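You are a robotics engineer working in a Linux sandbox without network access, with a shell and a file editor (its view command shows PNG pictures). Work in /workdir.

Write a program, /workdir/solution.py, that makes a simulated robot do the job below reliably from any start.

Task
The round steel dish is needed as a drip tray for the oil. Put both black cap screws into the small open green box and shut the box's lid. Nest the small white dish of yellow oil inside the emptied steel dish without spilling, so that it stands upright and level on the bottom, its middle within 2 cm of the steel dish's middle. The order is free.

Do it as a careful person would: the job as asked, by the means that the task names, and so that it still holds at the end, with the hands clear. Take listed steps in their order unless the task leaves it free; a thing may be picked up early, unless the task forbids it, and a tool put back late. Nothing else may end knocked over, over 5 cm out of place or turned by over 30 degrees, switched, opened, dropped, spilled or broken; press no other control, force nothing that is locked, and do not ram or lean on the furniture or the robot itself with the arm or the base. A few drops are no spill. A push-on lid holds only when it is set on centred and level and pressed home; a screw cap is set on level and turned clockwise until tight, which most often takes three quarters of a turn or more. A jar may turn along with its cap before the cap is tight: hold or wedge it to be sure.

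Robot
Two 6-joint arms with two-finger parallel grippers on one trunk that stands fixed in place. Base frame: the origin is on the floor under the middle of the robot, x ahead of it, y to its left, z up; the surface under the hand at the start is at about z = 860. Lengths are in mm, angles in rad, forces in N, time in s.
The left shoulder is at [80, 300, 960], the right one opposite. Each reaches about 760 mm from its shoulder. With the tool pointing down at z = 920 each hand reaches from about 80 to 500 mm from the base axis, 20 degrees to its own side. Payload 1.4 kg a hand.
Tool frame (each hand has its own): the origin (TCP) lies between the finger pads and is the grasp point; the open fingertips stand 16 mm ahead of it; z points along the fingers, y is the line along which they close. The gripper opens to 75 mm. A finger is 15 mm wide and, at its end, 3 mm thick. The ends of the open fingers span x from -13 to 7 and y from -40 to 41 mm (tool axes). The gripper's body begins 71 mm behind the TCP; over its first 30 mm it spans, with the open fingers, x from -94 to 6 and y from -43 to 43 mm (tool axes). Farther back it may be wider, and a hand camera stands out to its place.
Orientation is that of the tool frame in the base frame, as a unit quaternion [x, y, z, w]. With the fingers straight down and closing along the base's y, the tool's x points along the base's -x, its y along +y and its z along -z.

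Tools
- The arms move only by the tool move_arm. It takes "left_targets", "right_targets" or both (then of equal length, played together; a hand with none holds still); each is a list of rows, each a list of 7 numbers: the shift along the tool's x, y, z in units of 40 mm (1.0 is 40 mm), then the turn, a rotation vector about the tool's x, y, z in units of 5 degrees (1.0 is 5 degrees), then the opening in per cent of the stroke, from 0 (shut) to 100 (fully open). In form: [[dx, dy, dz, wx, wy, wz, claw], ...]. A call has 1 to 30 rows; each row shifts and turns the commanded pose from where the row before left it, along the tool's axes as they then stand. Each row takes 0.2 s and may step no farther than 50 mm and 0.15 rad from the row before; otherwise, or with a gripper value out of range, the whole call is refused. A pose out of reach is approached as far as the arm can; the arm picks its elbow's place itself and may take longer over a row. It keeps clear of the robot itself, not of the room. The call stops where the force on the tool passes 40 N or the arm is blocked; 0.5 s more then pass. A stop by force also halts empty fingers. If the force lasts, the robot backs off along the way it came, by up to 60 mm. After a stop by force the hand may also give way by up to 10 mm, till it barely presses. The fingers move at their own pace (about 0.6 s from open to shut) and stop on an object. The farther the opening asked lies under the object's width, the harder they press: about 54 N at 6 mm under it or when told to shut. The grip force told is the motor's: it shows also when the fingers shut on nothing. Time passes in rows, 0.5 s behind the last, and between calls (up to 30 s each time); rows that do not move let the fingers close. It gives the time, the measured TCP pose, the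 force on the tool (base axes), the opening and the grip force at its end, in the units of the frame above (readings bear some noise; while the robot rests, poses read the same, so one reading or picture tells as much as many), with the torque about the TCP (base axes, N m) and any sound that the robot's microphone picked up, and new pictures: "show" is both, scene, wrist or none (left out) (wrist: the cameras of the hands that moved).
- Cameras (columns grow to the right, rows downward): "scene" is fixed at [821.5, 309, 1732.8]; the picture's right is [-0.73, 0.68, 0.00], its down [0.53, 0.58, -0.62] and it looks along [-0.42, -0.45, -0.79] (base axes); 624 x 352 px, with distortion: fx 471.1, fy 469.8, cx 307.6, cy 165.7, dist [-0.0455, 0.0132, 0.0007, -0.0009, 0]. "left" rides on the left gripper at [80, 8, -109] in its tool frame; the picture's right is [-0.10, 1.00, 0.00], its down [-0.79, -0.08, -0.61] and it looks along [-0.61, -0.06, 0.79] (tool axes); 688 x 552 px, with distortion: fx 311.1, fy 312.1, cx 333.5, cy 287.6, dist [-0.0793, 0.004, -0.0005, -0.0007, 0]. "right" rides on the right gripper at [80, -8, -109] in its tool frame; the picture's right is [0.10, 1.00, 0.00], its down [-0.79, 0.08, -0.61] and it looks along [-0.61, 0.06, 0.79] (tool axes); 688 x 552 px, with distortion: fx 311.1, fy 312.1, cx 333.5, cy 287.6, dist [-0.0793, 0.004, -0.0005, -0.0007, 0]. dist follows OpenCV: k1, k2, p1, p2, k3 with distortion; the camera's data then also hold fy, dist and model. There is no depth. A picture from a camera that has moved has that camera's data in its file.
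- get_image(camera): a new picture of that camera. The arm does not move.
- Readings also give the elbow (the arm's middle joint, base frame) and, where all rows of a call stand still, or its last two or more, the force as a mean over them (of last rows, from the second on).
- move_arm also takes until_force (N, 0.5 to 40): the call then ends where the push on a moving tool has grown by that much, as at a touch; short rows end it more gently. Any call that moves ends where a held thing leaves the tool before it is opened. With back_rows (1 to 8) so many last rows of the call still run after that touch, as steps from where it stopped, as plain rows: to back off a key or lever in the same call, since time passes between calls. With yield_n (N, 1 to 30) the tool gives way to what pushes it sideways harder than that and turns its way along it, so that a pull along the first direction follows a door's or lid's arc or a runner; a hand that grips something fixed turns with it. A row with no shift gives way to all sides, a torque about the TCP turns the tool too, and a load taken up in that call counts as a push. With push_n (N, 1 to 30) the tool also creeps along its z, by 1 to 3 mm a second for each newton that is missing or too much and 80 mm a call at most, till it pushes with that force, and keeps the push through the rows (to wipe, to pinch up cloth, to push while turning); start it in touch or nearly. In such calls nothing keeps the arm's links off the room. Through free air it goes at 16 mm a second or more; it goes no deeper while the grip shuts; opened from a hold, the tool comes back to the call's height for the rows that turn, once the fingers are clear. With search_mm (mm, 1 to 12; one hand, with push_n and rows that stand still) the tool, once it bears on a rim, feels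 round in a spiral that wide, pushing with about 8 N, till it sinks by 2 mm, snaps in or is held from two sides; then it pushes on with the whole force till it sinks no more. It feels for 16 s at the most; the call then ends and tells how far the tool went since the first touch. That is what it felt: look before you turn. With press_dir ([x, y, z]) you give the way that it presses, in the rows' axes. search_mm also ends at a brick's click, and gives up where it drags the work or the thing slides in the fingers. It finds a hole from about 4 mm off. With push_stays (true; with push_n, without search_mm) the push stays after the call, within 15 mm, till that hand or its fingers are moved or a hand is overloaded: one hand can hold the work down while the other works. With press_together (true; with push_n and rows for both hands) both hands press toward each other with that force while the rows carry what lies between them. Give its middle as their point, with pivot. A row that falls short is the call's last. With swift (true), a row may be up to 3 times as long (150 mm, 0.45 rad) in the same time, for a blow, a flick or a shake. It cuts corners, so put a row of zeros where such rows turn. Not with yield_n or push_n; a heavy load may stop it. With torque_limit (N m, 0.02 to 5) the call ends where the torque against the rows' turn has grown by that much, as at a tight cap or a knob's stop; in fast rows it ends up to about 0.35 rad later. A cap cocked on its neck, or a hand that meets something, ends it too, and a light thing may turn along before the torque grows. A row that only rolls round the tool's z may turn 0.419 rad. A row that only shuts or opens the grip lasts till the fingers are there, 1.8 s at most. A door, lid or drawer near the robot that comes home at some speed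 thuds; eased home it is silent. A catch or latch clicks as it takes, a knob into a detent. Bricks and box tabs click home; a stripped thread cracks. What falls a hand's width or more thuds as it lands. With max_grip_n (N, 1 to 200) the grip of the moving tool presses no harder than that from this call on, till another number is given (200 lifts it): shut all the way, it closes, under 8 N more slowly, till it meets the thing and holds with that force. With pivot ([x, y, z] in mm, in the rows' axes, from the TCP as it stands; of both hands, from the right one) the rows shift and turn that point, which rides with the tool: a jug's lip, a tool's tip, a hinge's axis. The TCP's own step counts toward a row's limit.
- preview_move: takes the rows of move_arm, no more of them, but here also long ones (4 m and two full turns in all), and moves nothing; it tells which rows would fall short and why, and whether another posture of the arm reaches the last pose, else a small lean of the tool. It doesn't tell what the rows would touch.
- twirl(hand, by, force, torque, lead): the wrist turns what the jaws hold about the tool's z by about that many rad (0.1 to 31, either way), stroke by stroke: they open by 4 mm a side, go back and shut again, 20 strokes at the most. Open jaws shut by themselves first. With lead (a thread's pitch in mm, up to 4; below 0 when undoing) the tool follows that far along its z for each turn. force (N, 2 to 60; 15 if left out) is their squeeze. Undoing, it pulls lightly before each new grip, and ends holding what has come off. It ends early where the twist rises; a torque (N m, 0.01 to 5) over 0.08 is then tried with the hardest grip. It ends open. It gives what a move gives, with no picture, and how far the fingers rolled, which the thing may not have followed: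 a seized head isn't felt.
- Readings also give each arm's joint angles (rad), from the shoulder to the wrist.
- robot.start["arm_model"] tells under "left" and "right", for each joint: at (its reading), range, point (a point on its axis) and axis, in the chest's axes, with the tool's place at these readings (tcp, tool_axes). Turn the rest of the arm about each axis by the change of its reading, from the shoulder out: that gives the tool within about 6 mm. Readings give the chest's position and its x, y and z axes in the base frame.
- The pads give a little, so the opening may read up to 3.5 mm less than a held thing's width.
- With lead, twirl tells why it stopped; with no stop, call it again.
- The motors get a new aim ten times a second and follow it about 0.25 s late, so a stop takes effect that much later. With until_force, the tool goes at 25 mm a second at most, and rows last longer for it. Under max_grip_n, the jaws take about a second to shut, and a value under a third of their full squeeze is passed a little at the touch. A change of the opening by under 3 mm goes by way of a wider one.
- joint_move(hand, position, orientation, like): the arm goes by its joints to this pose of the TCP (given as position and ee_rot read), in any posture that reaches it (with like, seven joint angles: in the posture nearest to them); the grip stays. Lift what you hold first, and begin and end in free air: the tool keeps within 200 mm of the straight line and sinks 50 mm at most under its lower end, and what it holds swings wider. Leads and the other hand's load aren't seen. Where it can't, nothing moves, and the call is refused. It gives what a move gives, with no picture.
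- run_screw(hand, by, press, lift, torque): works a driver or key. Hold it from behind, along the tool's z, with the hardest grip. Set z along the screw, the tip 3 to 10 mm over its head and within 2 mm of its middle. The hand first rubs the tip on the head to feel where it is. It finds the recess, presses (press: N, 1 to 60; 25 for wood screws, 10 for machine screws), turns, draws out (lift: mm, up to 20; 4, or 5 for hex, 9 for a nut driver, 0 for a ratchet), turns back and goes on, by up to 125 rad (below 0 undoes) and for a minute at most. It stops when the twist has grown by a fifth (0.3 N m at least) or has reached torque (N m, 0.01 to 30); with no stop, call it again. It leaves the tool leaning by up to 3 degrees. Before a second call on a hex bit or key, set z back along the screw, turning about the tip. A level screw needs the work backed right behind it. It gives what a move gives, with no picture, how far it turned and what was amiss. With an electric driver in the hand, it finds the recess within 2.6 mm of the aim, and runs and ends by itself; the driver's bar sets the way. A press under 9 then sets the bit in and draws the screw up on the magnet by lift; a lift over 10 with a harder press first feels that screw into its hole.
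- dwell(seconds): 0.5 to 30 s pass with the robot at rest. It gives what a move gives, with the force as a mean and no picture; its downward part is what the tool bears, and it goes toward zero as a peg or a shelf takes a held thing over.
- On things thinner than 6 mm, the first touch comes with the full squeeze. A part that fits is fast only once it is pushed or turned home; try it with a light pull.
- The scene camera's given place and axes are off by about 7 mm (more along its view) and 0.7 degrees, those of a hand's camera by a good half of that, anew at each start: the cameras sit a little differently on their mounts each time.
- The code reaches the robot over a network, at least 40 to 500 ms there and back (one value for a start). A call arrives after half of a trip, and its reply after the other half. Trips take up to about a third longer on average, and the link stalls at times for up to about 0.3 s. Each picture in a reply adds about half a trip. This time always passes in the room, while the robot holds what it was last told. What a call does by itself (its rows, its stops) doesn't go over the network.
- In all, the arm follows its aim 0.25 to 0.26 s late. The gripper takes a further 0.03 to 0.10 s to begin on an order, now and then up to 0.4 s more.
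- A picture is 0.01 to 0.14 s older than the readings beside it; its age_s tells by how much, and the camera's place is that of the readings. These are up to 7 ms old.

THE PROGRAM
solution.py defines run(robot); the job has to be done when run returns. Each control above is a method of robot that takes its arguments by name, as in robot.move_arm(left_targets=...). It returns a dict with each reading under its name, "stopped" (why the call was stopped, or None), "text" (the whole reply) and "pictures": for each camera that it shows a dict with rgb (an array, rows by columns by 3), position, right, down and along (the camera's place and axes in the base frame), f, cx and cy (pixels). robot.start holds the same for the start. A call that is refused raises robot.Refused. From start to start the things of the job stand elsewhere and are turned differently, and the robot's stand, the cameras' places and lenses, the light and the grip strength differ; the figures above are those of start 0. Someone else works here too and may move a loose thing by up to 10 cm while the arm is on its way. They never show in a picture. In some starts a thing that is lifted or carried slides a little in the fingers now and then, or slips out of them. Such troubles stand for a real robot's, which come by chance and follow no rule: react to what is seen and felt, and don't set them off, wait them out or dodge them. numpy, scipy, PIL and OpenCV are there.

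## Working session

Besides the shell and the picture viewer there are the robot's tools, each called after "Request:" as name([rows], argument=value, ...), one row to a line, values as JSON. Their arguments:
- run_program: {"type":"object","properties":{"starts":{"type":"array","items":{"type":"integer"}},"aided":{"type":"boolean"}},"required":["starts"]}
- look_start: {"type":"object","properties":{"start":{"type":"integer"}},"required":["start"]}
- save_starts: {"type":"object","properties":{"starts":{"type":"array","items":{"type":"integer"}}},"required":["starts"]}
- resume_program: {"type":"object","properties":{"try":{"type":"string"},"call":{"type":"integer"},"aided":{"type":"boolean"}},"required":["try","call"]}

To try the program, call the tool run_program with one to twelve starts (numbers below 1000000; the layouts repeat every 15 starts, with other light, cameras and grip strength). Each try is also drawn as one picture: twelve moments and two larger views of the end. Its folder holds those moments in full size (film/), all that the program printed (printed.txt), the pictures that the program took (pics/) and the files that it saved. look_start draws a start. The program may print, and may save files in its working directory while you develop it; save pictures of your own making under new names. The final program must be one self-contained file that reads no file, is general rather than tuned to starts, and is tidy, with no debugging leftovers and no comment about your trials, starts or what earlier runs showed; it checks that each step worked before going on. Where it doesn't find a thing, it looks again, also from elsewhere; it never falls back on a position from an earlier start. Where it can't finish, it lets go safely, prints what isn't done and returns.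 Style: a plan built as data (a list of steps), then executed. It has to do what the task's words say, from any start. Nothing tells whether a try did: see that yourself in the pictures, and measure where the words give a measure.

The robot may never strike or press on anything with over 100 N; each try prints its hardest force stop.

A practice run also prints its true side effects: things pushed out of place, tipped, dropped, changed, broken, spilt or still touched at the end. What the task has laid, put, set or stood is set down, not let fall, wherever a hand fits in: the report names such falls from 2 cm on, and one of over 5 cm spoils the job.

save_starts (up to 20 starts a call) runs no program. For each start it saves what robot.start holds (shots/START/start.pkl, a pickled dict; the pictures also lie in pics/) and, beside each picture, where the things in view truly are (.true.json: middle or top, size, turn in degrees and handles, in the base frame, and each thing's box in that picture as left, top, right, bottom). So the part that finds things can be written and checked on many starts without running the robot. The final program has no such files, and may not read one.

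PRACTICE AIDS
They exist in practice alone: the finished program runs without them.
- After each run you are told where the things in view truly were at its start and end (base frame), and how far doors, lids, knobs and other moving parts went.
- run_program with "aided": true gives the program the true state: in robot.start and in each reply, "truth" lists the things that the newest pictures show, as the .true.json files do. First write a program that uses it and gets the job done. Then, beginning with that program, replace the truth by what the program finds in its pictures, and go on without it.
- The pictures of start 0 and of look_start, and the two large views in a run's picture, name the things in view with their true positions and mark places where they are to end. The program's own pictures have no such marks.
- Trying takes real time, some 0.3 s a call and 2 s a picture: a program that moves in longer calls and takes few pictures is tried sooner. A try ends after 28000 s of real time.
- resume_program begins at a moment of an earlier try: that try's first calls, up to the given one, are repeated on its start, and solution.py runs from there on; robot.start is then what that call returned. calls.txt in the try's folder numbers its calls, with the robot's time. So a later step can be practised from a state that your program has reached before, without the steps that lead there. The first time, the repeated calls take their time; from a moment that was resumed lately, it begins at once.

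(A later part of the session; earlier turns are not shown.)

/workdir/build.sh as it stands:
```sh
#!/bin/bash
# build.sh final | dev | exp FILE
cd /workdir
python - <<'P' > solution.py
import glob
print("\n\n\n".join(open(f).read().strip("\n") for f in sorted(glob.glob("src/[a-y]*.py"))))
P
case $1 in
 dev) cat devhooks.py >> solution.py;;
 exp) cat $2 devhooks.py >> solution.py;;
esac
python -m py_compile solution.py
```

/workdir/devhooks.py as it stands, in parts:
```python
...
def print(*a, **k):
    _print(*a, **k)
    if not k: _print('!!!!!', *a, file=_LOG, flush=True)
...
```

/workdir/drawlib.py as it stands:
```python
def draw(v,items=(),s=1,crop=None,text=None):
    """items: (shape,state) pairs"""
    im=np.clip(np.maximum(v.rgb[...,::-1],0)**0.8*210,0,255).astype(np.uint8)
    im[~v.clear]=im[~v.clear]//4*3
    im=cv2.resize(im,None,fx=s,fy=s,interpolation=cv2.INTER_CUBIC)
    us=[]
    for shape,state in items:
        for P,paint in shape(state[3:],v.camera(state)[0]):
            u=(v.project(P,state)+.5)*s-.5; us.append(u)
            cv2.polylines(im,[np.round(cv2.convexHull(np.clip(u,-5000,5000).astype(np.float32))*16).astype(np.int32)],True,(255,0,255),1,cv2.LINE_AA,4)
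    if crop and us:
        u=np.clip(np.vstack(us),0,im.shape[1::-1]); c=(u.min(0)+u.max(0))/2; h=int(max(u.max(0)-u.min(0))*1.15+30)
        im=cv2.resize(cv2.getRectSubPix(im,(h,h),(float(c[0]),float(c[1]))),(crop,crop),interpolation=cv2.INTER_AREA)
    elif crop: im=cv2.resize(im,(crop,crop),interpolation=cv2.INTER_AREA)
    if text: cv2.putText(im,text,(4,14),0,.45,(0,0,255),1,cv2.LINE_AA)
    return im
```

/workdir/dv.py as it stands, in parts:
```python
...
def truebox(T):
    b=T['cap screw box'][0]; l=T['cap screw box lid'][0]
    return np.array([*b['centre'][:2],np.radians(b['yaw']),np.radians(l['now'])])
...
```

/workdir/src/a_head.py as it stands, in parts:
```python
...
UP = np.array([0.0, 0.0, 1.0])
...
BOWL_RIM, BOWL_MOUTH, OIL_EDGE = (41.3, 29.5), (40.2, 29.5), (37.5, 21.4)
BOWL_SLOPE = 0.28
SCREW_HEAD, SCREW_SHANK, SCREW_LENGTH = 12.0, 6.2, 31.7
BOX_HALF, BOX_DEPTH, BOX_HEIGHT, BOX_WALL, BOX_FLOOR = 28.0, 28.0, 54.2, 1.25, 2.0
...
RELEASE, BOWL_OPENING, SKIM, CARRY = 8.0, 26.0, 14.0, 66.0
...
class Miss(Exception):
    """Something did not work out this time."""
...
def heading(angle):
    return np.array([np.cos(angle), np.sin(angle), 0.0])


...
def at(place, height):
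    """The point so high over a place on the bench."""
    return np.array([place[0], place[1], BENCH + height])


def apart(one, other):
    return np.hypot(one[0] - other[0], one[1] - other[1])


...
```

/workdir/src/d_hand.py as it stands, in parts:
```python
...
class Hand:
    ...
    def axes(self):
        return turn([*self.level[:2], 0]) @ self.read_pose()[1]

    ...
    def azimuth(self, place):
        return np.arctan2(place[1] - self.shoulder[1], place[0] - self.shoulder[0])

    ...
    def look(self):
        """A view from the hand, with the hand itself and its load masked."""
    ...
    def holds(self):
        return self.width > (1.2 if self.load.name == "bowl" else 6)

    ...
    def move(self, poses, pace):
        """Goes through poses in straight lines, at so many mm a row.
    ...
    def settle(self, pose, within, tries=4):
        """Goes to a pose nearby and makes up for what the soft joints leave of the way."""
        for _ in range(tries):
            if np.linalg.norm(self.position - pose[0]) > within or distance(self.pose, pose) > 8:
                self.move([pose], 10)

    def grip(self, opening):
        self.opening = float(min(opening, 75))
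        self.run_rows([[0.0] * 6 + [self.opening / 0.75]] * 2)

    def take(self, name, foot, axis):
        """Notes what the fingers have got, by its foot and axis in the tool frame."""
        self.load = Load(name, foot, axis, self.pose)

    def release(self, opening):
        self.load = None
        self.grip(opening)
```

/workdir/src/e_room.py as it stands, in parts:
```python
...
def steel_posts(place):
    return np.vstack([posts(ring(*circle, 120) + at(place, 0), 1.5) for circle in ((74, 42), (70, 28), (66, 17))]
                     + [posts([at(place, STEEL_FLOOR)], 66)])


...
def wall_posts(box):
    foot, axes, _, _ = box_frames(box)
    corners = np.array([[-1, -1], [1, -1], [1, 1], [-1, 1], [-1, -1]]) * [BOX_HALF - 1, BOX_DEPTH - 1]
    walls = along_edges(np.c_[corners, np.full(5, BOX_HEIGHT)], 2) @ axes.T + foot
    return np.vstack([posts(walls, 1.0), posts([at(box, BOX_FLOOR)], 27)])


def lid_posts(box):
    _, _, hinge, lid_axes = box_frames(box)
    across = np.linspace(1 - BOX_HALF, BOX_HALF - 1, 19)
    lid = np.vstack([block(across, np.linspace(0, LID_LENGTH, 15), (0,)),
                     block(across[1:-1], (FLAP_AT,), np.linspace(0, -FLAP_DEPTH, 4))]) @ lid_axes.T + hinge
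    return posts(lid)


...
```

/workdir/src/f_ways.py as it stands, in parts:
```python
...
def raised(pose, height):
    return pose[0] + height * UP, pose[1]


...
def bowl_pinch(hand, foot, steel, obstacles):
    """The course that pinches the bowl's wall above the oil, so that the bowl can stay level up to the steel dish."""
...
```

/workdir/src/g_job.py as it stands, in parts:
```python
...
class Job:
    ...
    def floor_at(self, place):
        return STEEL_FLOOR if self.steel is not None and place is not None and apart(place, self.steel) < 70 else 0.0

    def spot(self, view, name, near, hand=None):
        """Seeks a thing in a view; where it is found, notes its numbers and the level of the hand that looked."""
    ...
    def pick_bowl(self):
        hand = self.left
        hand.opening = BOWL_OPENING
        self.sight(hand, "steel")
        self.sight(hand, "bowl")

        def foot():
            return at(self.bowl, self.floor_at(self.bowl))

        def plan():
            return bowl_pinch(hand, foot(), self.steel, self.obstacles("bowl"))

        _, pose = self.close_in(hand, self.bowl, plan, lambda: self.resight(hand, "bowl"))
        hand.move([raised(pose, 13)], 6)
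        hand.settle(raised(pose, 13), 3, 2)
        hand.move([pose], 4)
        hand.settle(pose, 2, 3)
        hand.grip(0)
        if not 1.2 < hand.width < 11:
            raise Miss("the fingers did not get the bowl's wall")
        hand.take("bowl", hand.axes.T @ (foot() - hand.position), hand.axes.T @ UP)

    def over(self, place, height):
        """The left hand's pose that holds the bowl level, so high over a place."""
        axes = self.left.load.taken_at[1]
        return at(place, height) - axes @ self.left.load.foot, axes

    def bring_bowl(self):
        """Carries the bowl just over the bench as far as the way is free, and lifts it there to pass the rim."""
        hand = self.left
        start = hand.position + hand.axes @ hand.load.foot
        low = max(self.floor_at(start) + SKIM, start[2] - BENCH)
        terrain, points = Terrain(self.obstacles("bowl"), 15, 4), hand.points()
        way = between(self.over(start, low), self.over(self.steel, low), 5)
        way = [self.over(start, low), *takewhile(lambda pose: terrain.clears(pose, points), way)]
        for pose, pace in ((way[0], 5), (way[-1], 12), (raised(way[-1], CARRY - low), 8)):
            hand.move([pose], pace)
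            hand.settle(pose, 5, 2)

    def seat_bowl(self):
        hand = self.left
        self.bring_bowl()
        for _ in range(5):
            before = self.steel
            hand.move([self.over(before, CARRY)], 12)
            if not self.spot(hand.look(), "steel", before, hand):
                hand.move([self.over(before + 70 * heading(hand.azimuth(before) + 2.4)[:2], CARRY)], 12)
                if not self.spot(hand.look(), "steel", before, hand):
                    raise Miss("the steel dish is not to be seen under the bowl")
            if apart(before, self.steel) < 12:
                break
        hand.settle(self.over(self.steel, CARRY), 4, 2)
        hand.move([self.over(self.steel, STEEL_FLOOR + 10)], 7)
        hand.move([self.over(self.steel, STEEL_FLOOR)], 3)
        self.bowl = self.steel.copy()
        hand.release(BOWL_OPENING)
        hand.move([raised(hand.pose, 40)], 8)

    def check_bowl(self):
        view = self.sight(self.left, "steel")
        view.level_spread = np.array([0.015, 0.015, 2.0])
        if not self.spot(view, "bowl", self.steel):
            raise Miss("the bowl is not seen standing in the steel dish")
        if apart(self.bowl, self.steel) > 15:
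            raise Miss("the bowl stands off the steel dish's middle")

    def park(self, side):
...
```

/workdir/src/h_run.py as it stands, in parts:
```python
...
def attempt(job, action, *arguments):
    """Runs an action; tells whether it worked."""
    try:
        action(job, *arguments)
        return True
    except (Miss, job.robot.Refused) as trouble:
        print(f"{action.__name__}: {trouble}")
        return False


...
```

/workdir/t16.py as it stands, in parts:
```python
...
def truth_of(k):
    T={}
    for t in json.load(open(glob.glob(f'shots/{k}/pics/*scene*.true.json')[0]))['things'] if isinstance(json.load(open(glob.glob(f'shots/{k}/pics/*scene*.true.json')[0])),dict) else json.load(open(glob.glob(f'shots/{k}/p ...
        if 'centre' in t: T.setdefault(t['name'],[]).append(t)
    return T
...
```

```bash
cd /workdir && grep -E "PINCH|NONE" runs/030_start204/dbg.txt
```

```text
  v0 find_box NONE
  v0 find_box NONE
PINCH 100 0.8 0 w 3.1 2.8 frame 90.0 zerr 0.6 [610.0, 62.0, 875.0] 0 -> [612.0, 62.0, 876.0] 2 -> [609.0, 63.0, 882.0] 3
PINCH 70 0.8 0 w 4.2 3.8 frame 57.0 zerr -1.8 [611.0, 60.0, 875.0] 0 -> [614.0, 58.0, 878.0] 8 -> [613.0, 60.0, 883.0] 4
PINCH 85 0.8 0 w 3.1 3.1 frame 70.0 zerr -0.6 [617.0, 57.0, 875.0] 0 -> [619.0, 58.0, 876.0] 3 -> [617.0, 59.0, 885.0] 2
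PINCH 115 0.8 0 w 6.3 6.3 frame 100.0 zerr -2.7 [618.0, 59.0, 875.0] 0 -> [617.0, 59.0, 877.0] 4 -> [617.0, 59.0, 877.0] 4
PINCH 130 0.8 0 w 3.8 3.8 frame 112.0 zerr -0.3 [617.0, 58.0, 875.0] 0 -> [619.0, 60.0, 876.0] 3 -> [619.0, 60.0, 885.0] 3
PINCH 100 0.7 0 w 3.8 3.8 frame 78.0 zerr 0.8 [618.0, 60.0, 875.0] 0 -> [621.0, 61.0, 876.0] 3 -> [619.0, 64.0, 883.0] 2
PINCH 100 0.9 0 w 3.8 3.8 frame 75.0 zerr -0.7 [621.0, 63.0, 875.0] 0 -> [623.0, 61.0, 877.0] 5 -> [619.0, 63.0, 882.0] 3
PINCH 100 0.8 2.5 w 2.1 2.1 frame 69.0 zerr 0.4 [624.0, 60.0, 875.0] 0 -> [628.0, 61.0, 876.0] 4 -> [626.0, 62.0, 884.0] 4
PINCH 100 0.8 -2.5 w 3.5 3.5 frame 63.0 zerr 1.5 [628.0, 61.0, 875.0] 0 -> [634.0, 61.0, 876.0] 3 -> [633.0, 62.0, 886.0] 3
PINCH 110 0.8 2.5 w 3.1 3.1 frame 72.0 zerr -0.6 [633.0, 62.0, 875.0] 0 -> [634.0, 61.0, 875.0] 1 -> [632.0, 62.0, 883.0] 1
PINCH 90 0.8 -2.5 w 3.5 3.5 frame 46.0 zerr 1.3 [634.0, 61.0, 875.0] 0 -> [638.0, 62.0, 876.0] 3 -> [636.0, 63.0, 882.0] 2
  v28 find_bowl NONE
  v31 find_bowl NONE
  v34 find_bowl NONE
PINCH 100 0.5 0 the thing does not stay in its place
PINCH 100 0.8 0 w 3.8 3.8 frame 52.0 zerr -0.0 [639.0, 62.0, 875.0] 0 -> [643.0, 63.0, 876.0] 3 -> [641.0, 64.0, 884.0] 2
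```

```bash
cd /workdir && python - <<'P'
p='src/g_job.py'; s=open(p).read()
old=s[s.index("        hand.move([pose], 4)\n        hand.settle(pose, 2, 3)"):s.index("    def over(self, place, height):")]
new='''        hand.move([pose], 4)
        # Fingers that reach too deep shut on the wall's knee and stay wide; the bowl would swing out of that grip.
        for rise in (0, 2.5, 5):
            hand.settle(raised(pose, rise), 2, 3)
            hand.grip(0)
            if THINNEST_WALL < hand.width < THICKEST_WALL:
                return hand.take("bowl", hand.axes.T @ (foot() - hand.position), hand.axes.T @ UP)
            hand.grip(BOWL_OPENING)
        raise Miss("the fingers did not get the bowl's wall")

'''
s=s.replace(old,new)
old=s[s.index("        for pose, pace in ((way[0], 5)"):s.index("    def check_bowl(self):")]
new='''        for pose, pace in ((way[0], 5), (way[-1], 12), (raised(way[-1], CARRY - low), 8)):
            hand.move([pose], pace)
            hand.settle(pose, 5, 2)
            if hand.width > THICKEST_WALL + 1.5:
                self.set_bowl_down(hand.position + hand.axes @ hand.load.foot)
                raise Miss("the bowl began to turn in the fingers")

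    def seat_bowl(self):
        hand = self.left
        self.bring_bowl()
        for _ in range(3):
            before = self.steel
            hand.move([self.over(before, CARRY)], 12)
            if not self.spot(hand.look(), "steel", before, hand):
                hand.move([self.over(before + 70 * heading(hand.azimuth(before) + 2.4)[:2], CARRY)], 12)
                if not self.spot(hand.look(), "steel", before, hand):
                    raise Miss("the steel dish is not to be seen under the bowl")
            if apart(before, self.steel) < 12:
                hand.settle(self.over(self.steel, CARRY), 4, 2)
                return self.set_bowl_down(self.steel)
        raise Miss("the steel dish does not stay in its place")

    def set_bowl_down(self, place):
        hand, floor = self.left, self.floor_at(place)
        hand.move([self.over(place, floor + 10)], 7)
        hand.move([self.over(place, floor)], 3)
        self.bowl = place[:2].copy()
        hand.release(BOWL_OPENING)
        hand.move([raised(hand.pose, 40)], 8)

'''
s=s.replace(old,new)
open(p,'w').write(s)
p='src/a_head.py'; s=open(p).read()
s=s.replace("BOWL_SLOPE = 0.28\n","BOWL_SLOPE, THINNEST_WALL, THICKEST_WALL = 0.28, 0.8, 5.0\n")
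open(p,'w').write(s)
p='src/d_hand.py'; s=open(p).read()
s=s.replace('(1.2 if self.load.name == "bowl" else 6)','(THINNEST_WALL if self.load.name == "bowl" else SCREW_SHANK)')
open(p,'w').write(s)
p='src/h_run.py'; s=open(p).read()
s=s.replace("except (Miss, job.robot.Refused) as trouble:","except (Miss, job.robot.Refused, ValueError, cv2.error) as trouble:")
open(p,'w').write(s)
P
grep -h " w 0\.\| w -" runs/02[2-4]*/dbg.txt | sed 's/.* w //' | awk '{print $1}' | sort | uniq -c; ./build.sh dev; sed -n 1,200p mock.py
```

```text
    149 0.0
"""Offline smoke test of the job's logic and planners: ideal arm, finders answer from the truth."""
from t16 import *
import dv, traceback
G=dv.__dict__
st=pickle.load(open('shots/0/start.pkl','rb'))
class Refused(Exception): pass
class R:
    Refused=Refused
    def __init__(s,k):
        s.start=st; s.P={n:list(toolpose(st,n)) for n in('left','right')}; s.w={'left':75,'right':75}; s.t=0
        T=truth_of(k); s.box=truebox(T); s.steel=np.array(T['steel parts dish'][0]['centre'][:2]); s.bowl=np.array(T['dish of linseed oil'][0]['centre'][:2]); s.screws=[np.array(x['centre'][:2]) for x in T['cap screw']]; s.n=0
    def get_image(s,camera): s.n+=1; return {'pictures':{camera:st['pictures'][camera]}}
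    def move_arm(s,**k):
        (n,rows),=k.items(); n=n[:-8]; p,A=s.P[n]; s.t+=.2*len(rows)+.7
        for r in rows:
            assert np.linalg.norm(r[:3])*40<50 and np.radians(np.linalg.norm(r[3:6])*5)<.15 and 0<=r[6]<=100,r
            p=p+A@np.array(r[:3])*40; A=A@turn(np.radians(np.array(r[3:6])*5))
        s.P[n]=[p,A]; w=rows[-1][6]*.75
        if w==0 and s.w[n]>12:
            near=[x for x in s.screws if apart(x,p)<25 and p[2]<930]
            if near and n=='right': s.screws=[x for x in s.screws if x is not near[0]]; w=11
            if n=='left': w=3; s.bowl=s.steel
        elif w==0: w=s.w[n]
        s.w[n]=w; out={'stopped':None,'text':'click'}
        for m in s.P: out.update({m+'_position':s.P[m][0]-[0,0,0],m+'_ee_rot':Rotation.from_matrix(s.P[m][1]).as_quat(),m+'_grip_width':s.w[m]})
        return out
G['PLAY']=np.zeros(6)+1e-5
def test(k,edit=None):
    r=R(k); F=lambda v,x:Fit(np.r_[v.level,x],1,99)
    if edit: edit(r)
    G['find_steel']=lambda v,near=None:F(v,r.steel); G['find_bowl']=lambda v,near=None:F(v,r.bowl)
    G['find_box']=lambda v,near=None,angles=():F(v,r.box if near is None else np.r_[r.box[:3],angles[0]])
    G['find_screws']=lambda v,floor,wanted,likely:[Screw(*on_head(x,floor),on_head,F(v,x),1,True) for x in r.screws if wanted(x)]
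    t=time.time(); G['run'](r); print(k,'t %.0f pics %d cpu %.0f'%(r.t,r.n,time.time()-t))
def _plan(name):
    f=G[name]
    def g(hand,*a):
        c=f(hand,*a); p,A=c[-1]; print(name[-5:],'%.0f'%np.degrees(np.arccos(-A[2,2])),('f%.0f'%(p[2]+(screw_points(*a[1])@A.T)[:,2].min()-862)) if name=='screw_seat' else '',end='| '); return c
    G[name]=g
for n in ('screw_grasp','screw_seat','lid_stroke','bowl_pinch'): _plan(n)
if __name__=='__main__':
    for k in map(int,sys.argv[1:]) if sys.argv[1:] else range(15): test(k)
```

```bash
cd /workdir && head -20 dv.py t16.py && cat > t35.py <<'P'
from t16 import *
import dv
st=pickle.load(open('shots/0/start.pkl','rb'))
class Rb: start=st
h=Hand(Rb,'left'); h.opening=BOWL_OPENING
rng=np.random.default_rng(0)
for k in range(15):
    T=truth_of(k); box=truebox(T); box[3]=0; steel=np.array(T['steel parts dish'][0]['centre'][:2]); bowl=np.array(T['dish of linseed oil'][0]['centre'][:2])
    out=[]
    for j in range(7):
        s,b=steel.copy(),bowl.copy()
        if j>0:
            while True:
                s,b=steel.copy(),bowl.copy()
                d=rng.uniform(50,100)*heading(rng.uniform(0,7))[:2]
                if j%2: s=s+d
                else: b=b+d
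                if apart(s,b)>125: break
        try:
            p,A=bowl_pinch(h,at(b,0),s,[steel_posts(s),wall_posts(box),lid_posts(box)])[-1]
            out.append('%.0f'%np.degrees(np.arccos(-A[2,2])))
        except Miss: out.append('X(%.0f,%.0f)'%(apart(s,h.shoulder),apart(b,h.shoulder)))
    print(k,steel,bowl,'%.0f %.0f'%(apart(steel,h.shoulder),apart(bowl,h.shoulder)),*out)
P
time python t35.py
```

```text
==> dv.py <==
import glob,pickle,json,sys,time
for f in sorted(glob.glob('/workdir/src/[a-y]*.py')): exec(compile(open(f).read(),f,'exec'),globals())
from sheet import sheet
np.set_printoptions(suppress=True,precision=1,linewidth=200,legacy='1.25')
exec(open('/workdir/drawlib.py').read())
def toolpose(r,side): return np.array(r[side+'_position']),Rotation.from_quat(r[side+'_ee_rot']).as_matrix()
def calib(r,side):
    v=View(r['pictures'][side]); p,R=toolpose(r,side); w=r[side+'_grip_width']
    v.eye=v.pivot=R.T@(v.eye-p); v.axes=R.T@v.axes; v.level_spread=np.array([1e-5,1e-5,1e-5]); v.clear[417:]=False
    f=v.fit(lambda x,eye:[((P-eye)@turn(x[3:6]).T+eye+x[:3],'black') for P in finger_parts(w)],np.zeros(9),[4,4,4,.004,.004,.004],(20,14,10,8,5,3,2))
    x=f.state[3:]
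    T=turn(x[3:6]).T
    return v.eye-T@x[:3],T@v.axes,f.match
def wview(r,side,mount):
    v=View(r['pictures'][side]); p,R=toolpose(r,side); w=r[side+'_grip_width']
    v.eye=p+R@mount[0]; v.axes=R@mount[1]; v.pivot=p; v.level_spread=np.array([.05,.05,8.]); v.close=True
    v.hide([P@R.T+p for P in finger_parts(w)+[block((-94,10),(-w/2-25,w/2+25),(-62,-90)),block((-94,10),(-50,50),(-65,-100))]])
    return v
def truths(r):
    T={}

==> t16.py <==
from dv import *
import types
def dbg(*a): print(*a)
def truth_of(k):
    T={}
    for t in json.load(open(glob.glob(f'shots/{k}/pics/*scene*.true.json')[0]))['things'] if isinstance(json.load(open(glob.glob(f'shots/{k}/pics/*scene*.true.json')[0])),dict) else json.load(open(glob.glob(f'shots/{k}/pics/*scene*.true.json')[0])):
        if 'centre' in t: T.setdefault(t['name'],[]).append(t)
    return T
if __name__=='__main__':
  st=pickle.load(open('shots/0/start.pkl','rb'))
  h=Hand(types.SimpleNamespace(start=st),'right')
  for k in range(15):
    T=truth_of(k); box=truebox(T); t=time.time()
    ter=Terrain([wall_posts(box),steel_posts(T['steel parts dish'][0]['centre'])],8,8)
    print(k,end=' '); c=lid_stroke(h,box,np.radians([120,105,90,75,60]),ter); 
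    if c is None: print('NONE')
  print(time.time()-t)
0 [530.   0.] [500. 144.] 558 467 23 32 23 43 23 43 20
1 [580. -50.] [543. 115.] 627 517 43 38 43 43 43 53 43
2 [580. -50.] [541. 118.] 627 514 43 53 43 X(692,514) 43 X(687,514) 43
3 [530. -50.] [435. 261.] 586 377 28 48 28 43 28 48 28
4 [580.   0.] [485. 163.] 600 447 32 28 32 43 32 43 32
5 [580. -50.] [625. 128.] 627 591 43 53 43 48 43 32 48
6 [ 530. -100.] [511. 176.] 617 468 38 X(682,468) 38 53 38 53 38
7 [ 530. -100.] [560. 122.] 617 531 38 43 43 23 43 38 38
8 [580. -50.] [457. 117.] 627 437 43 53 43 X(695,437) 43 53 43
9 [ 580. -100.] [610.  62.] 656 599 48 38 48 48 48 X(691,599) 48
10 [580. -50.] [493. 254.] 627 435 43 43 43 X(683,435) 43 X(697,435) 43
11 [480. -50.] [543. 207.] 547 492 20 28 23 20 23 20 23
12 [630.  50.] [652. 258.] 622 593 43 32 48 32 48 38 53
13 [580. -50.] [621. 248.] 627 563 43 53 43 23 43 38 48
14 [480. -50.] [492. 157.] 547 455 23 23 20 23 23 32 23
real	0m22.995s
user	0m22.990s
sys	0m0.108s
```

```bash
cd /workdir && python dg.py '017*' '021*' '022*' '023*' 2>&1 | grep -oE "^[0-9]+_start[0-9]+|\[(dish|bowl|box|screw)[^]]*\]" | tr '\n' ' ' | sed 's/ 0\([0-9][0-9]_start\)/\n0\1/g'
```

```text
017_start2 [box seat_screw d6 y0 t0]
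017_start4
017_start6
017_start9 [box seat_screw d2 y-7 t0] [box seat_screw d2 y-6 t0]
017_start10
017_start12 
```

Request:
run_program(starts=[219,234,249,214], aided=true)

```text
start 219: the program ran to its end; ended at 178 s after 98 calls; force stops 0; side effects: none; picture: runs/031_start219/film.png
truly, at the start (base frame, mm): cap screw middle [580.0, -75.0, 890.0], turned -90.0 degrees; cap screw box top [713.0, -343.0, 862.0], turned -89.0 degrees; cap screw middle [580.0, -125.0, 890.0], turned -90.0 degrees; cap screw box lid middle [670.0, -343.0, 941.0], turned to 120.0 degrees (shut 0.0, open 150.0); dish of linseed oil middle [610.0, 62.0, 875.0], turned 6.0 degrees; parts dish top [580.0, -100.0, 874.0], turned -90.0 degrees; steel parts dish middle [580.0, -100.0, 881.0], turned -90.0 degrees; cap screw box middle [713.0, -343.0, 887.0], turned -89.0 degrees; lock washer box lid middle [753.0, 149.0, 903.0], turned to -0.0 degrees (shut 0.0, open 150.0); lock washer box middle [755.0, 149.0, 881.0], turned -100.0 degrees; button middle [756.0, -450.0, 884.0], slid to -0.0 (shut 0.0, open 2.0); wood moisture meter middle [775.0, -450.0, 872.0], turned -90.0 degrees
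truly, at the end (base frame, mm): cap screw box top [715.0, -343.0, 862.0], turned -83.0 degrees; cap screw box lid middle [717.0, -343.0, 915.0], turned to -0.0 degrees (shut 0.0, open 150.0); dish of linseed oil middle [584.0, -100.0, 889.0], turned 12.0 degrees; parts dish top [580.0, -100.0, 874.0], turned -90.0 degrees; steel parts dish middle [580.0, -100.0, 881.0], turned -90.0 degrees; cap screw box middle [715.0, -343.0, 887.0], turned -83.0 degrees; lock washer box lid middle [753.0, 149.0, 903.0], turned to -0.0 degrees (shut 0.0, open 150.0); button middle [756.0, -450.0, 884.0], slid to -0.0 (shut 0.0, open 2.0); lock washer box middle [755.0, 149.0, 881.0], turned -100.0 degrees; wood moisture meter middle [775.0, -450.0, 872.0], turned -90.0 degrees
truly, parts that move: cap screw box lid turns from 0 (shut) to 150 (open) degrees: 120 at the start, -0 to 126.8 on the way, -0 at the end; lock washer box lid turns from 0 (shut) to 150 (open) degrees: -0 at the start, -0 to -0 on the way, -0 at the end; button slides from 0 (shut) to 2 (open) mm: -0 at the start, -0 to -0 on the way, -0 at the end; taper plug box lid turns from 0 (shut) to 150 (open) degrees: -0 at the start, -0 to -0 on the way, -0 at the end; clamp arm turns from 0 (shut) to 90 (open) degrees: -0 at the start, -0 to -0 on the way, -0 at the end; clamp lever turns from 0 (shut) to 40 (open) degrees: -0 at the start, -0 to -0 on the way, -0 at the end; parts scale tare button slides from 0 (shut) to 2 (open) mm: -0 at the start, -0 to -0 on the way, -0 at the end
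The job is done.

start 234: the program ran to its end; ended at 259 s after 142 calls; force stops 0; side effects: spilled 13 ml or g; something was spilt; picture: runs/031_start234/film.png
truly, at the start (base frame, mm): cap screw middle [580.0, -75.0, 890.0], turned -90.0 degrees; cap screw box top [713.0, -343.0, 862.0], turned -89.0 degrees; cap screw middle [580.0, -125.0, 890.0], turned -90.0 degrees; cap screw box lid middle [670.0, -343.0, 941.0], turned to 120.0 degrees (shut 0.0, open 150.0); dish of linseed oil middle [610.0, 62.0, 875.0], turned 6.0 degrees; parts dish top [580.0, -100.0, 874.0], turned -90.0 degrees; steel parts dish middle [580.0, -100.0, 881.0], turned -90.0 degrees; cap screw box middle [713.0, -343.0, 887.0], turned -89.0 degrees; lock washer box lid middle [753.0, 149.0, 903.0], turned to -0.0 degrees (shut 0.0, open 150.0); button middle [756.0, -450.0, 884.0], slid to -0.0 (shut 0.0, open 2.0); lock washer box middle [755.0, 149.0, 881.0], turned -100.0 degrees; wood moisture meter middle [775.0, -450.0, 872.0], turned -90.0 degrees
truly, at the end (base frame, mm): cap screw box top [711.0, -342.0, 862.0], turned -87.0 degrees; cap screw box lid middle [713.0, -342.0, 915.0], turned to -0.0 degrees (shut 0.0, open 150.0); dish of linseed oil middle [578.0, -103.0, 889.0], turned 17.0 degrees; parts dish top [580.0, -100.0, 874.0], turned -90.0 degrees; steel parts dish middle [580.0, -100.0, 881.0], turned -90.0 degrees; cap screw box middle [711.0, -342.0, 887.0], turned -87.0 degrees; lock washer box lid middle [753.0, 149.0, 903.0], turned to -0.0 degrees (shut 0.0, open 150.0); button middle [756.0, -450.0, 884.0], slid to -0.0 (shut 0.0, open 2.0); lock washer box middle [755.0, 149.0, 881.0], turned -100.0 degrees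; wood moisture meter middle [775.0, -450.0, 872.0], turned -90.0 degrees
truly, parts that move: cap screw box lid turns from 0 (shut) to 150 (open) degrees: 120 at the start, -0 to 133.1 on the way, -0 at the end; lock washer box lid turns from 0 (shut) to 150 (open) degrees: -0 at the start, -0 to -0 on the way, -0 at the end; button slides from 0 (shut) to 2 (open) mm: -0 at the start, -0 to -0 on the way, -0 at the end; parts scale tare button slides from 0 (shut) to 2 (open) mm: -0 at the start, -0 to -0 on the way, -0 at the end; taper plug box lid turns from 0 (shut) to 150 (open) degrees: -0 at the start, -0 to -0 on the way, -0 at the end; clamp arm turns from 0 (shut) to 90 (open) degrees: -0 at the start, -0 to -0 on the way, -0 at the end; clamp lever turns from 0 (shut) to 40 (open) degrees: -0 at the start, -0 to -0 on the way, -0 at the end
stow_screw: the screw came down on the box's rim
nest_bowl: the bowl slipped out of the fingers
The job is done.

start 249: the program ran to its end; ended at 160 s after 89 calls; force stops 0; side effects: none; picture: runs/031_start249/film.png
truly, at the start (base frame, mm): cap screw middle [580.0, -75.0, 890.0], turned -90.0 degrees; cap screw box top [713.0, -343.0, 862.0], turned -89.0 degrees; cap screw middle [580.0, -125.0, 890.0], turned -90.0 degrees; cap screw box lid middle [670.0, -343.0, 941.0], turned to 120.0 degrees (shut 0.0, open 150.0); dish of linseed oil middle [610.0, 62.0, 875.0], turned 6.0 degrees; parts dish top [580.0, -100.0, 874.0], turned -90.0 degrees; steel parts dish middle [580.0, -100.0, 881.0], turned -90.0 degrees; cap screw box middle [713.0, -343.0, 887.0], turned -89.0 degrees; lock washer box lid middle [753.0, 149.0, 903.0], turned to -0.0 degrees (shut 0.0, open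 150.0); button middle [756.0, -450.0, 884.0], slid to -0.0 (shut 0.0, open 2.0); lock washer box middle [755.0, 149.0, 881.0], turned -100.0 degrees; wood moisture meter middle [775.0, -450.0, 872.0], turned -90.0 degrees
truly, at the end (base frame, mm): cap screw box top [713.0, -343.0, 862.0], turned -97.0 degrees; cap screw box lid middle [715.0, -344.0, 915.0], turned to -0.0 degrees (shut 0.0, open 150.0); dish of linseed oil middle [582.0, -101.0, 889.0], turned 9.0 degrees; parts dish top [580.0, -100.0, 874.0], turned -90.0 degrees; steel parts dish middle [580.0, -100.0, 881.0], turned -90.0 degrees; cap screw box middle [713.0, -343.0, 887.0], turned -97.0 degrees; lock washer box lid middle [753.0, 149.0, 903.0], turned to -0.0 degrees (shut 0.0, open 150.0); lock washer box middle [755.0, 149.0, 881.0], turned -100.0 degrees; button middle [756.0, -450.0, 884.0], slid to -0.0 (shut 0.0, open 2.0); wood moisture meter middle [775.0, -450.0, 872.0], turned -90.0 degrees
truly, parts that move: cap screw box lid turns from 0 (shut) to 150 (open) degrees: 120 at the start, -0 to 140.8 on the way, -0 at the end; lock washer box lid turns from 0 (shut) to 150 (open) degrees: -0 at the start, -0 to -0 on the way, -0 at the end; button slides from 0 (shut) to 2 (open) mm: -0 at the start, -0 to -0 on the way, -0 at the end; taper plug box lid turns from 0 (shut) to 150 (open) degrees: -0 at the start, -0 to -0 on the way, -0 at the end; clamp arm turns from 0 (shut) to 90 (open) degrees: -0 at the start, -0 to -0 on the way, -0 at the end; clamp lever turns from 0 (shut) to 40 (open) degrees: -0 at the start, -0 to -0 on the way, -0 at the end; parts scale tare button slides from 0 (shut) to 2 (open) mm: -0 at the start, -0 to -0 on the way, -0 at the end
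The job is done.

start 214: the program ran to its end; ended at 171 s after 90 calls; force stops 0; side effects: none; picture: runs/031_start214/film.png
truly, at the start (base frame, mm): cap screw middle [580.0, 25.0, 890.0], turned -90.0 degrees; cap screw box top [684.0, -193.0, 862.0], turned 113.0 degrees; cap screw middle [580.0, -25.0, 890.0], turned -90.0 degrees; cap screw box lid middle [724.0, -176.0, 941.0], turned to 120.0 degrees (shut 0.0, open 150.0); dish of linseed oil middle [485.0, 163.0, 875.0], turned 97.0 degrees; parts dish top [580.0, 0.0, 874.0], turned -90.0 degrees; cap screw box middle [684.0, -193.0, 887.0], turned 113.0 degrees; steel parts dish middle [580.0, 0.0, 881.0], turned -90.0 degrees; lock washer box lid middle [753.0, 249.0, 903.0], turned to -0.0 degrees (shut 0.0, open 150.0); lock washer box middle [755.0, 249.0, 881.0], turned -100.0 degrees; wood moisture meter middle [775.0, -350.0, 872.0], turned -90.0 degrees; taper plug box middle [793.0, 144.0, 887.0], turned -91.0 degrees; taper plug box lid middle [795.0, 144.0, 914.0], turned to -0.0 degrees (shut 0.0, open 150.0); parts scale tare button middle [739.0, -565.0, 879.0], slid to -0.0 (shut 0.0, open 2.0)
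truly, at the end (base frame, mm): cap screw box top [681.0, -196.0, 862.0], turned 112.0 degrees; cap screw box lid middle [679.0, -196.0, 915.0], turned to -0.0 degrees (shut 0.0, open 150.0); dish of linseed oil middle [586.0, 1.0, 889.0], turned 103.0 degrees; parts dish top [580.0, 0.0, 874.0], turned -90.0 degrees; cap screw box middle [681.0, -196.0, 887.0], turned 112.0 degrees; steel parts dish middle [580.0, 0.0, 881.0], turned -90.0 degrees; lock washer box lid middle [753.0, 249.0, 903.0], turned to -0.0 degrees (shut 0.0, open 150.0); lock washer box middle [755.0, 249.0, 881.0], turned -100.0 degrees; wood moisture meter middle [775.0, -350.0, 872.0], turned -90.0 degrees; taper plug box lid middle [795.0, 144.0, 914.0], turned to -0.0 degrees (shut 0.0, open 150.0); taper plug box middle [793.0, 144.0, 887.0], turned -91.0 degrees
truly, parts that move: cap screw box lid turns from 0 (shut) to 150 (open) degrees: 120 at the start, -0 to 121.4 on the way, -0 at the end; lock washer box lid turns from 0 (shut) to 150 (open) degrees: -0 at the start, -0 to -0 on the way, -0 at the end; taper plug box lid turns from 0 (shut) to 150 (open) degrees: -0 at the start, -0 to -0 on the way, -0 at the end; parts scale tare button slides from 0 (shut) to 2 (open) mm: -0 at the start, -0 to -0 on the way, -0 at the end; clamp arm turns from 0 (shut) to 90 (open) degrees: -0 at the start, -0 to -0 on the way, -0 at the end; clamp lever turns from 0 (shut) to 40 (open) degrees: -0 at the start, -0 to -0 on the way, -0 at the end; button slides from 0 (shut) to 2 (open) mm: -0 at the start, -0 to -0 on the way, -0 at the end
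The job is done.
```

```bash
cd /workdir && python dg.py '031*' && sed -n '/===== pick_bowl/,$p' runs/031_start234/dbg.txt | cut -c1-200
```

```text
031_start214 |G34 w11.2 |S46f9 fall14/t16 |G43 w11.1 |S49f14 [box seat_screw d8 y4 t0] [box seat_screw d15 y-5 t15] [inbox z881 t13] [box seat_screw d2 y-4 t13] fall8/t13 [box seat_screw d7 y5 t0] |L86 lid41 |L46 lid-0 click |P43 w3.7 b7/3 b12/2 b12/3 b63/3 b67/3 b28/2 b17/2 b14/0
031_start219 |G26 w11.0 |S72f38 [box seat_screw d7 y-4 t0] fall53/t46 |G32 w11.0 |S72f38 [inbox z871 t100] [box seat_screw d5 y10 t0] lid127 fall33/t40 |L60 lid39 |L52 lid-0 click |P48 w3.8 b1/2 b6/2 b13/2 b15/2 b61/2 b68/2 b66/2 b28/2 b15/3 b14/0
031_start234 v0_steelNONE v0_steelNONE |G29 w11.0 |S54f41 v6_boxNONE v6_boxNONE v9_boxNONE v9_boxNONE <<stow_screw: the screw came down on the box's rim>> |S69f35 fall36/t41 |G32 w11.0 |S60f33 lid124 lid133 fall28/t18 [inbox z872 t105] |L57 lid41 |L49 lid-0 click [inbox z872 t105] |P48 w3.8 b1/2 b3/2 b10/2 b17/2 b0/0 <<nest_bowl: the bowl slipped out of the fingers>> |P48 v30_bowlNONE w6.7 w6.5 w3.4 b3/3 b8/3 b13/3 b13/2 b65/2 b69/1 b73/2 b32/2 b16/2 b14/0
031_start249 |G29 w11.0 |S57f41 [box seat_screw d1 y-6 t0] lid123 lid132 fall45/t37 |G32 w11.0 |S49f32 lid137 fall39/t21 lid141 |L57 lid37 |L52 lid-0 click |P48 w4.2 b1/3 b5/3 b8/2 b15/2 b61/2 b66/1 b28/2 b15/2 b14/0
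===== pick_bowl
#91 t181.5 l 18r 387.5mm -> [545.8 -64.5 996.4] F [-1.3  1.   0.7] w 26.2 
  v25 find_steel lv [4.  0.5] -10.8 n [ 580.5 -108.8] [] m0.74/240
#93 t185.0 l 11r 154.4mm -> [ 579.2   85.7 1009.3] F [-3.7  0.3 -0.4] w 26.2 
  v26 find_bowl lv [3.5 1.8] -6.8 n [613.8  58.8] [] m0.97/212
  bowl_pinch [607.  101.5 894.5] tilt 48 q [-19.  50.  68.  25.   3. -24.] open 26.0 
#95 t188.1 l 10r 60.8mm -> [606.8  99.6 944.1] F [ 6.1 -2.6  1.1] w 26.2 
  v27 find_bowl lv [4.1 1.9] -11.5 n [615.  58.] [] m0.98/197
#97 t189.3 l 2r 9.1mm -> [608.1 100.8 946.8] F [ 1.9 -1.7 -0.3] w 26.2 
#98 t190.3 l 2r 2.4mm -> [608.4 101.  949.4] F [ 4.5 -1.  -1.7] w 26.2 
#99 t192.3 l 7r 47.5mm -> [608.4 101.3 922.4] F [-0.4 -0.4  1.8] w 26.2 
#100 t193.3 l 2r 1.8mm -> [608.  101.  919.9] F [-0.2  0.4  2.5] w 26.2 
#101 t195.0 l 5r 13.5mm -> [607.8 100.5 905.4] F [ 2.2 -0.6  1. ] w 26.2 
   TRUE dish of linseed oil [613.0, 63.0, 876.0] 10.0 2 
#102 t196.2 l 2r 0.0mm -> [608.4 101.5 905.4] F [ 0.3 -0.7  1.6] w 3.8 
===== seat_bowl
   TRUE dish of linseed oil [608.0, 65.0, 876.0] 10.0 2 
#103 t197.6 l 4r 28.7mm -> [604.  102.9 907.1] F [ 0.9 -0.3 -3.8] w 3.8 
   TRUE dish of linseed oil [607.0, 66.0, 878.0] 10.0 2 
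#104 t198.6 l 2r 7.9mm -> [604.2 103.5 910.3] F [ 6.5 -2.8 -3.9] w 3.8 
   TRUE dish of linseed oil [612.0, 65.0, 885.0] 10.0 2 
#105 t199.8 l 3r 8.2mm -> [608.1 102.7 916.6] F [ 5.1 -2.  -1.5] w 3.8 
   TRUE dish of linseed oil [607.0, 33.0, 892.0] 10.0 2 
#106 t201.1 l 4r 39.4mm -> [601.1  67.7 922.9] F [ 1.3  0.4 -0.7] w 3.8 
   TRUE dish of linseed oil [614.0, 59.0, 875.0] 17.0 0 
#107 t203.3 l 8r 63.4mm -> [605.2  66.7 978.6] F [-0.1 -0.2 -2. ] w 0.0 
!!!!! nest_bowl: the bowl slipped out of the fingers
===== regroup
===== pick_bowl
#108 t206.4 l 12r 155.7mm -> [ 544.1  -81.  1014.1] F [-6.8  5.6 -4.1] w 25.9 
  v28 find_steel lv [5. 1.] -9.8 n [ 576.5 -107. ] [] m0.80/240
#110 t209.6 l 9r 130.4mm -> [ 576.3   43.6 1010.5] F [-5.8  2.5 -3.1] w 25.9 
  v29 find_bowl lv [3.9 1.7] -7.5 n [614.8  54.7] [] m0.70/226
  bowl_pinch [608.1  97.5 894.5] tilt 48 q [-19.  49.  67.  25.   3. -25.] open 26.0 
#112 t212.7 l 9r 84.0mm -> [604.4  96.8 939.7] F [ 7.3 -2.9  0.3] w 25.9 
  v30 find_bowl NONE
#114 t215.7 l 10r 65.1mm -> [ 571.8   73.3 1001.2] F [-7.2  3.4 -3.4] w 25.9 
  v31 find_bowl lv [3.6 2. ] -6.1 n [615.8  53.9] [] m0.69/197
#116 t218.8 l 10r 64.1mm -> [609.   96.  944.2] F [ 6.5 -3.2 -0.4] w 25.9 
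#117 t220.8 l 7r 44.3mm -> [610.8  96.6 917.5] F [ 3.9 -1.2  0.8] w 25.9 
#118 t221.6 l 1r 3.3mm -> [609.5  96.4 913.5] F [ 1.  -0.1  2.8] w 25.9 
#119 t222.9 l 4r 12.8mm -> [609.1  96.8 901.6] F [0.5 0.3 1.9] w 25.9 
   TRUE dish of linseed oil [612.0, 59.0, 877.0] 15.0 4 
#120 t224.1 l 2r 0.0mm -> [608.7  97.3 900.8] F [-3.   0.8  1.2] w 6.7 
   TRUE dish of linseed oil [612.0, 58.0, 875.0] 15.0 0 
#121 t225.3 l 2r 0.0mm -> [608.7  97.1 900.8] F [-2.2  0.3  0.8] w 25.7 
#122 t226.3 l 2r 17.6mm -> [606.4  95.7 900.7] F [ 1.5 -0.8 -1.4] w 25.7 
#123 t227.3 l 2r 5.9mm -> [608.9  97.8 902.3] F [-1.4  0.2 -2.4] w 25.7 
   TRUE dish of linseed oil [612.0, 60.0, 877.0] 14.0 4 
#124 t228.5 l 2r 0.0mm -> [608.9  98.  902.2] F [-0.1 -0.6 -0.5] w 6.5 
   TRUE dish of linseed oil [612.0, 60.0, 875.0] 15.0 0 
#125 t229.7 l 2r 0.0mm -> [609.7  98.1 902.9] F [ 1.6 -0.6 -1.1] w 26.4 
#126 t230.6 l 2r 5.0mm -> [609.   95.9 903.9] F [ 3.6 -1.1 -1. ] w 26.4 
   TRUE dish of linseed oil [613.0, 60.0, 876.0] 17.0 3 
#127 t231.8 l 2r 0.0mm -> [607.8  95.  905.8] F [ 8.4 -2.2 -1.5] w 3.4 
===== seat_bowl
   TRUE dish of linseed oil [607.0, 61.0, 878.0] 17.0 3 
#128 t233.0 l 3r 14.2mm -> [603.1  96.6 908. ] F [-0.4  1.1 -3.2] w 3.4 
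   TRUE dish of linseed oil [611.0, 60.0, 883.0] 17.0 3 
#129 t234.0 l 2r 9.0mm -> [606.1  95.4 913.2] F [-0.8  0.6 -3.5] w 3.4 
   TRUE dish of linseed oil [614.0, 59.0, 888.0] 17.0 3 
#130 t235.0 l 2r 5.1mm -> [609.5  96.5 918.5] F [-0.1  0.4 -3.9] w 3.4 
   TRUE dish of linseed oil [603.0, 33.0, 888.0] 17.0 2 
#131 t236.4 l 4r 35.6mm -> [598.6  68.1 918.1] F [-6.1  3.  -1.6] w 3.4 
   TRUE dish of linseed oil [606.0, 32.0, 940.0] 17.0 2 
#132 t238.6 l 8r 66.1mm -> [600.6  66.9 971.3] F [ 4.3 -1.9 -2.7] w 3.4 
   TRUE dish of linseed oil [574.0, -98.0, 944.0] 17.0 1 
#133 t241.9 l 13r 137.2mm -> [567.6 -66.  975.6] F [-10.4  10.2  -5.2] w 3.4 
  v32 find_steel lv [5.  1.5] -12.6 n [ 581.4 -109.3] [] m0.73/218
   TRUE dish of linseed oil [577.0, -103.0, 948.0] 17.0 2 
#135 t243.5 l 2r 8.3mm -> [572.5 -67.  979.6] F [-11.2   7.9  -5.4] w 3.4 
   TRUE dish of linseed oil [581.0, -104.0, 907.0] 17.0 2 
#136 t245.7 l 8r 43.7mm -> [576.  -68.8 938.3] F [ 0.5 -1.2  0.6] w 3.4 
   TRUE dish of linseed oil [578.0, -102.0, 891.0] 17.0 2 
#137 t247.5 l 6r 2.3mm -> [573.6 -67.5 923.7] F [ 4.9 -4.5 -1. ] w 3.4 
   TRUE dish of linseed oil [578.0, -103.0, 889.0] 17.0 0 
#138 t248.7 l 2r 0.0mm -> [576.  -69.7 927.8] F [ 3.5 -1.7 -1.3] w 26.4 
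#139 t250.7 l 7r 28.1mm -> [578.9 -71.7 977.2] F [-8.9  5.8 -2.7] w 26.4 
===== check_bowl
#140 t253.9 l 13r 51.5mm -> [ 546.5  -81.7 1013.9] F [-4.6  4.5 -3.3] w 26.4 
  v33 find_steel lv [ 4.3 -0. ] -11.6 n [ 578.5 -108.9] [] m0.66/240
  v33 find_bowl lv [4.3 0.4] -25.5 n [ 576.2 -112.5] [] m0.69/211
#142 t258.8 l 17r 406.7mm -> [ 391.2  302.6 1021.6] F [3.3 0.7 0.7] w 26.4 
!!!!! The job is done.
```

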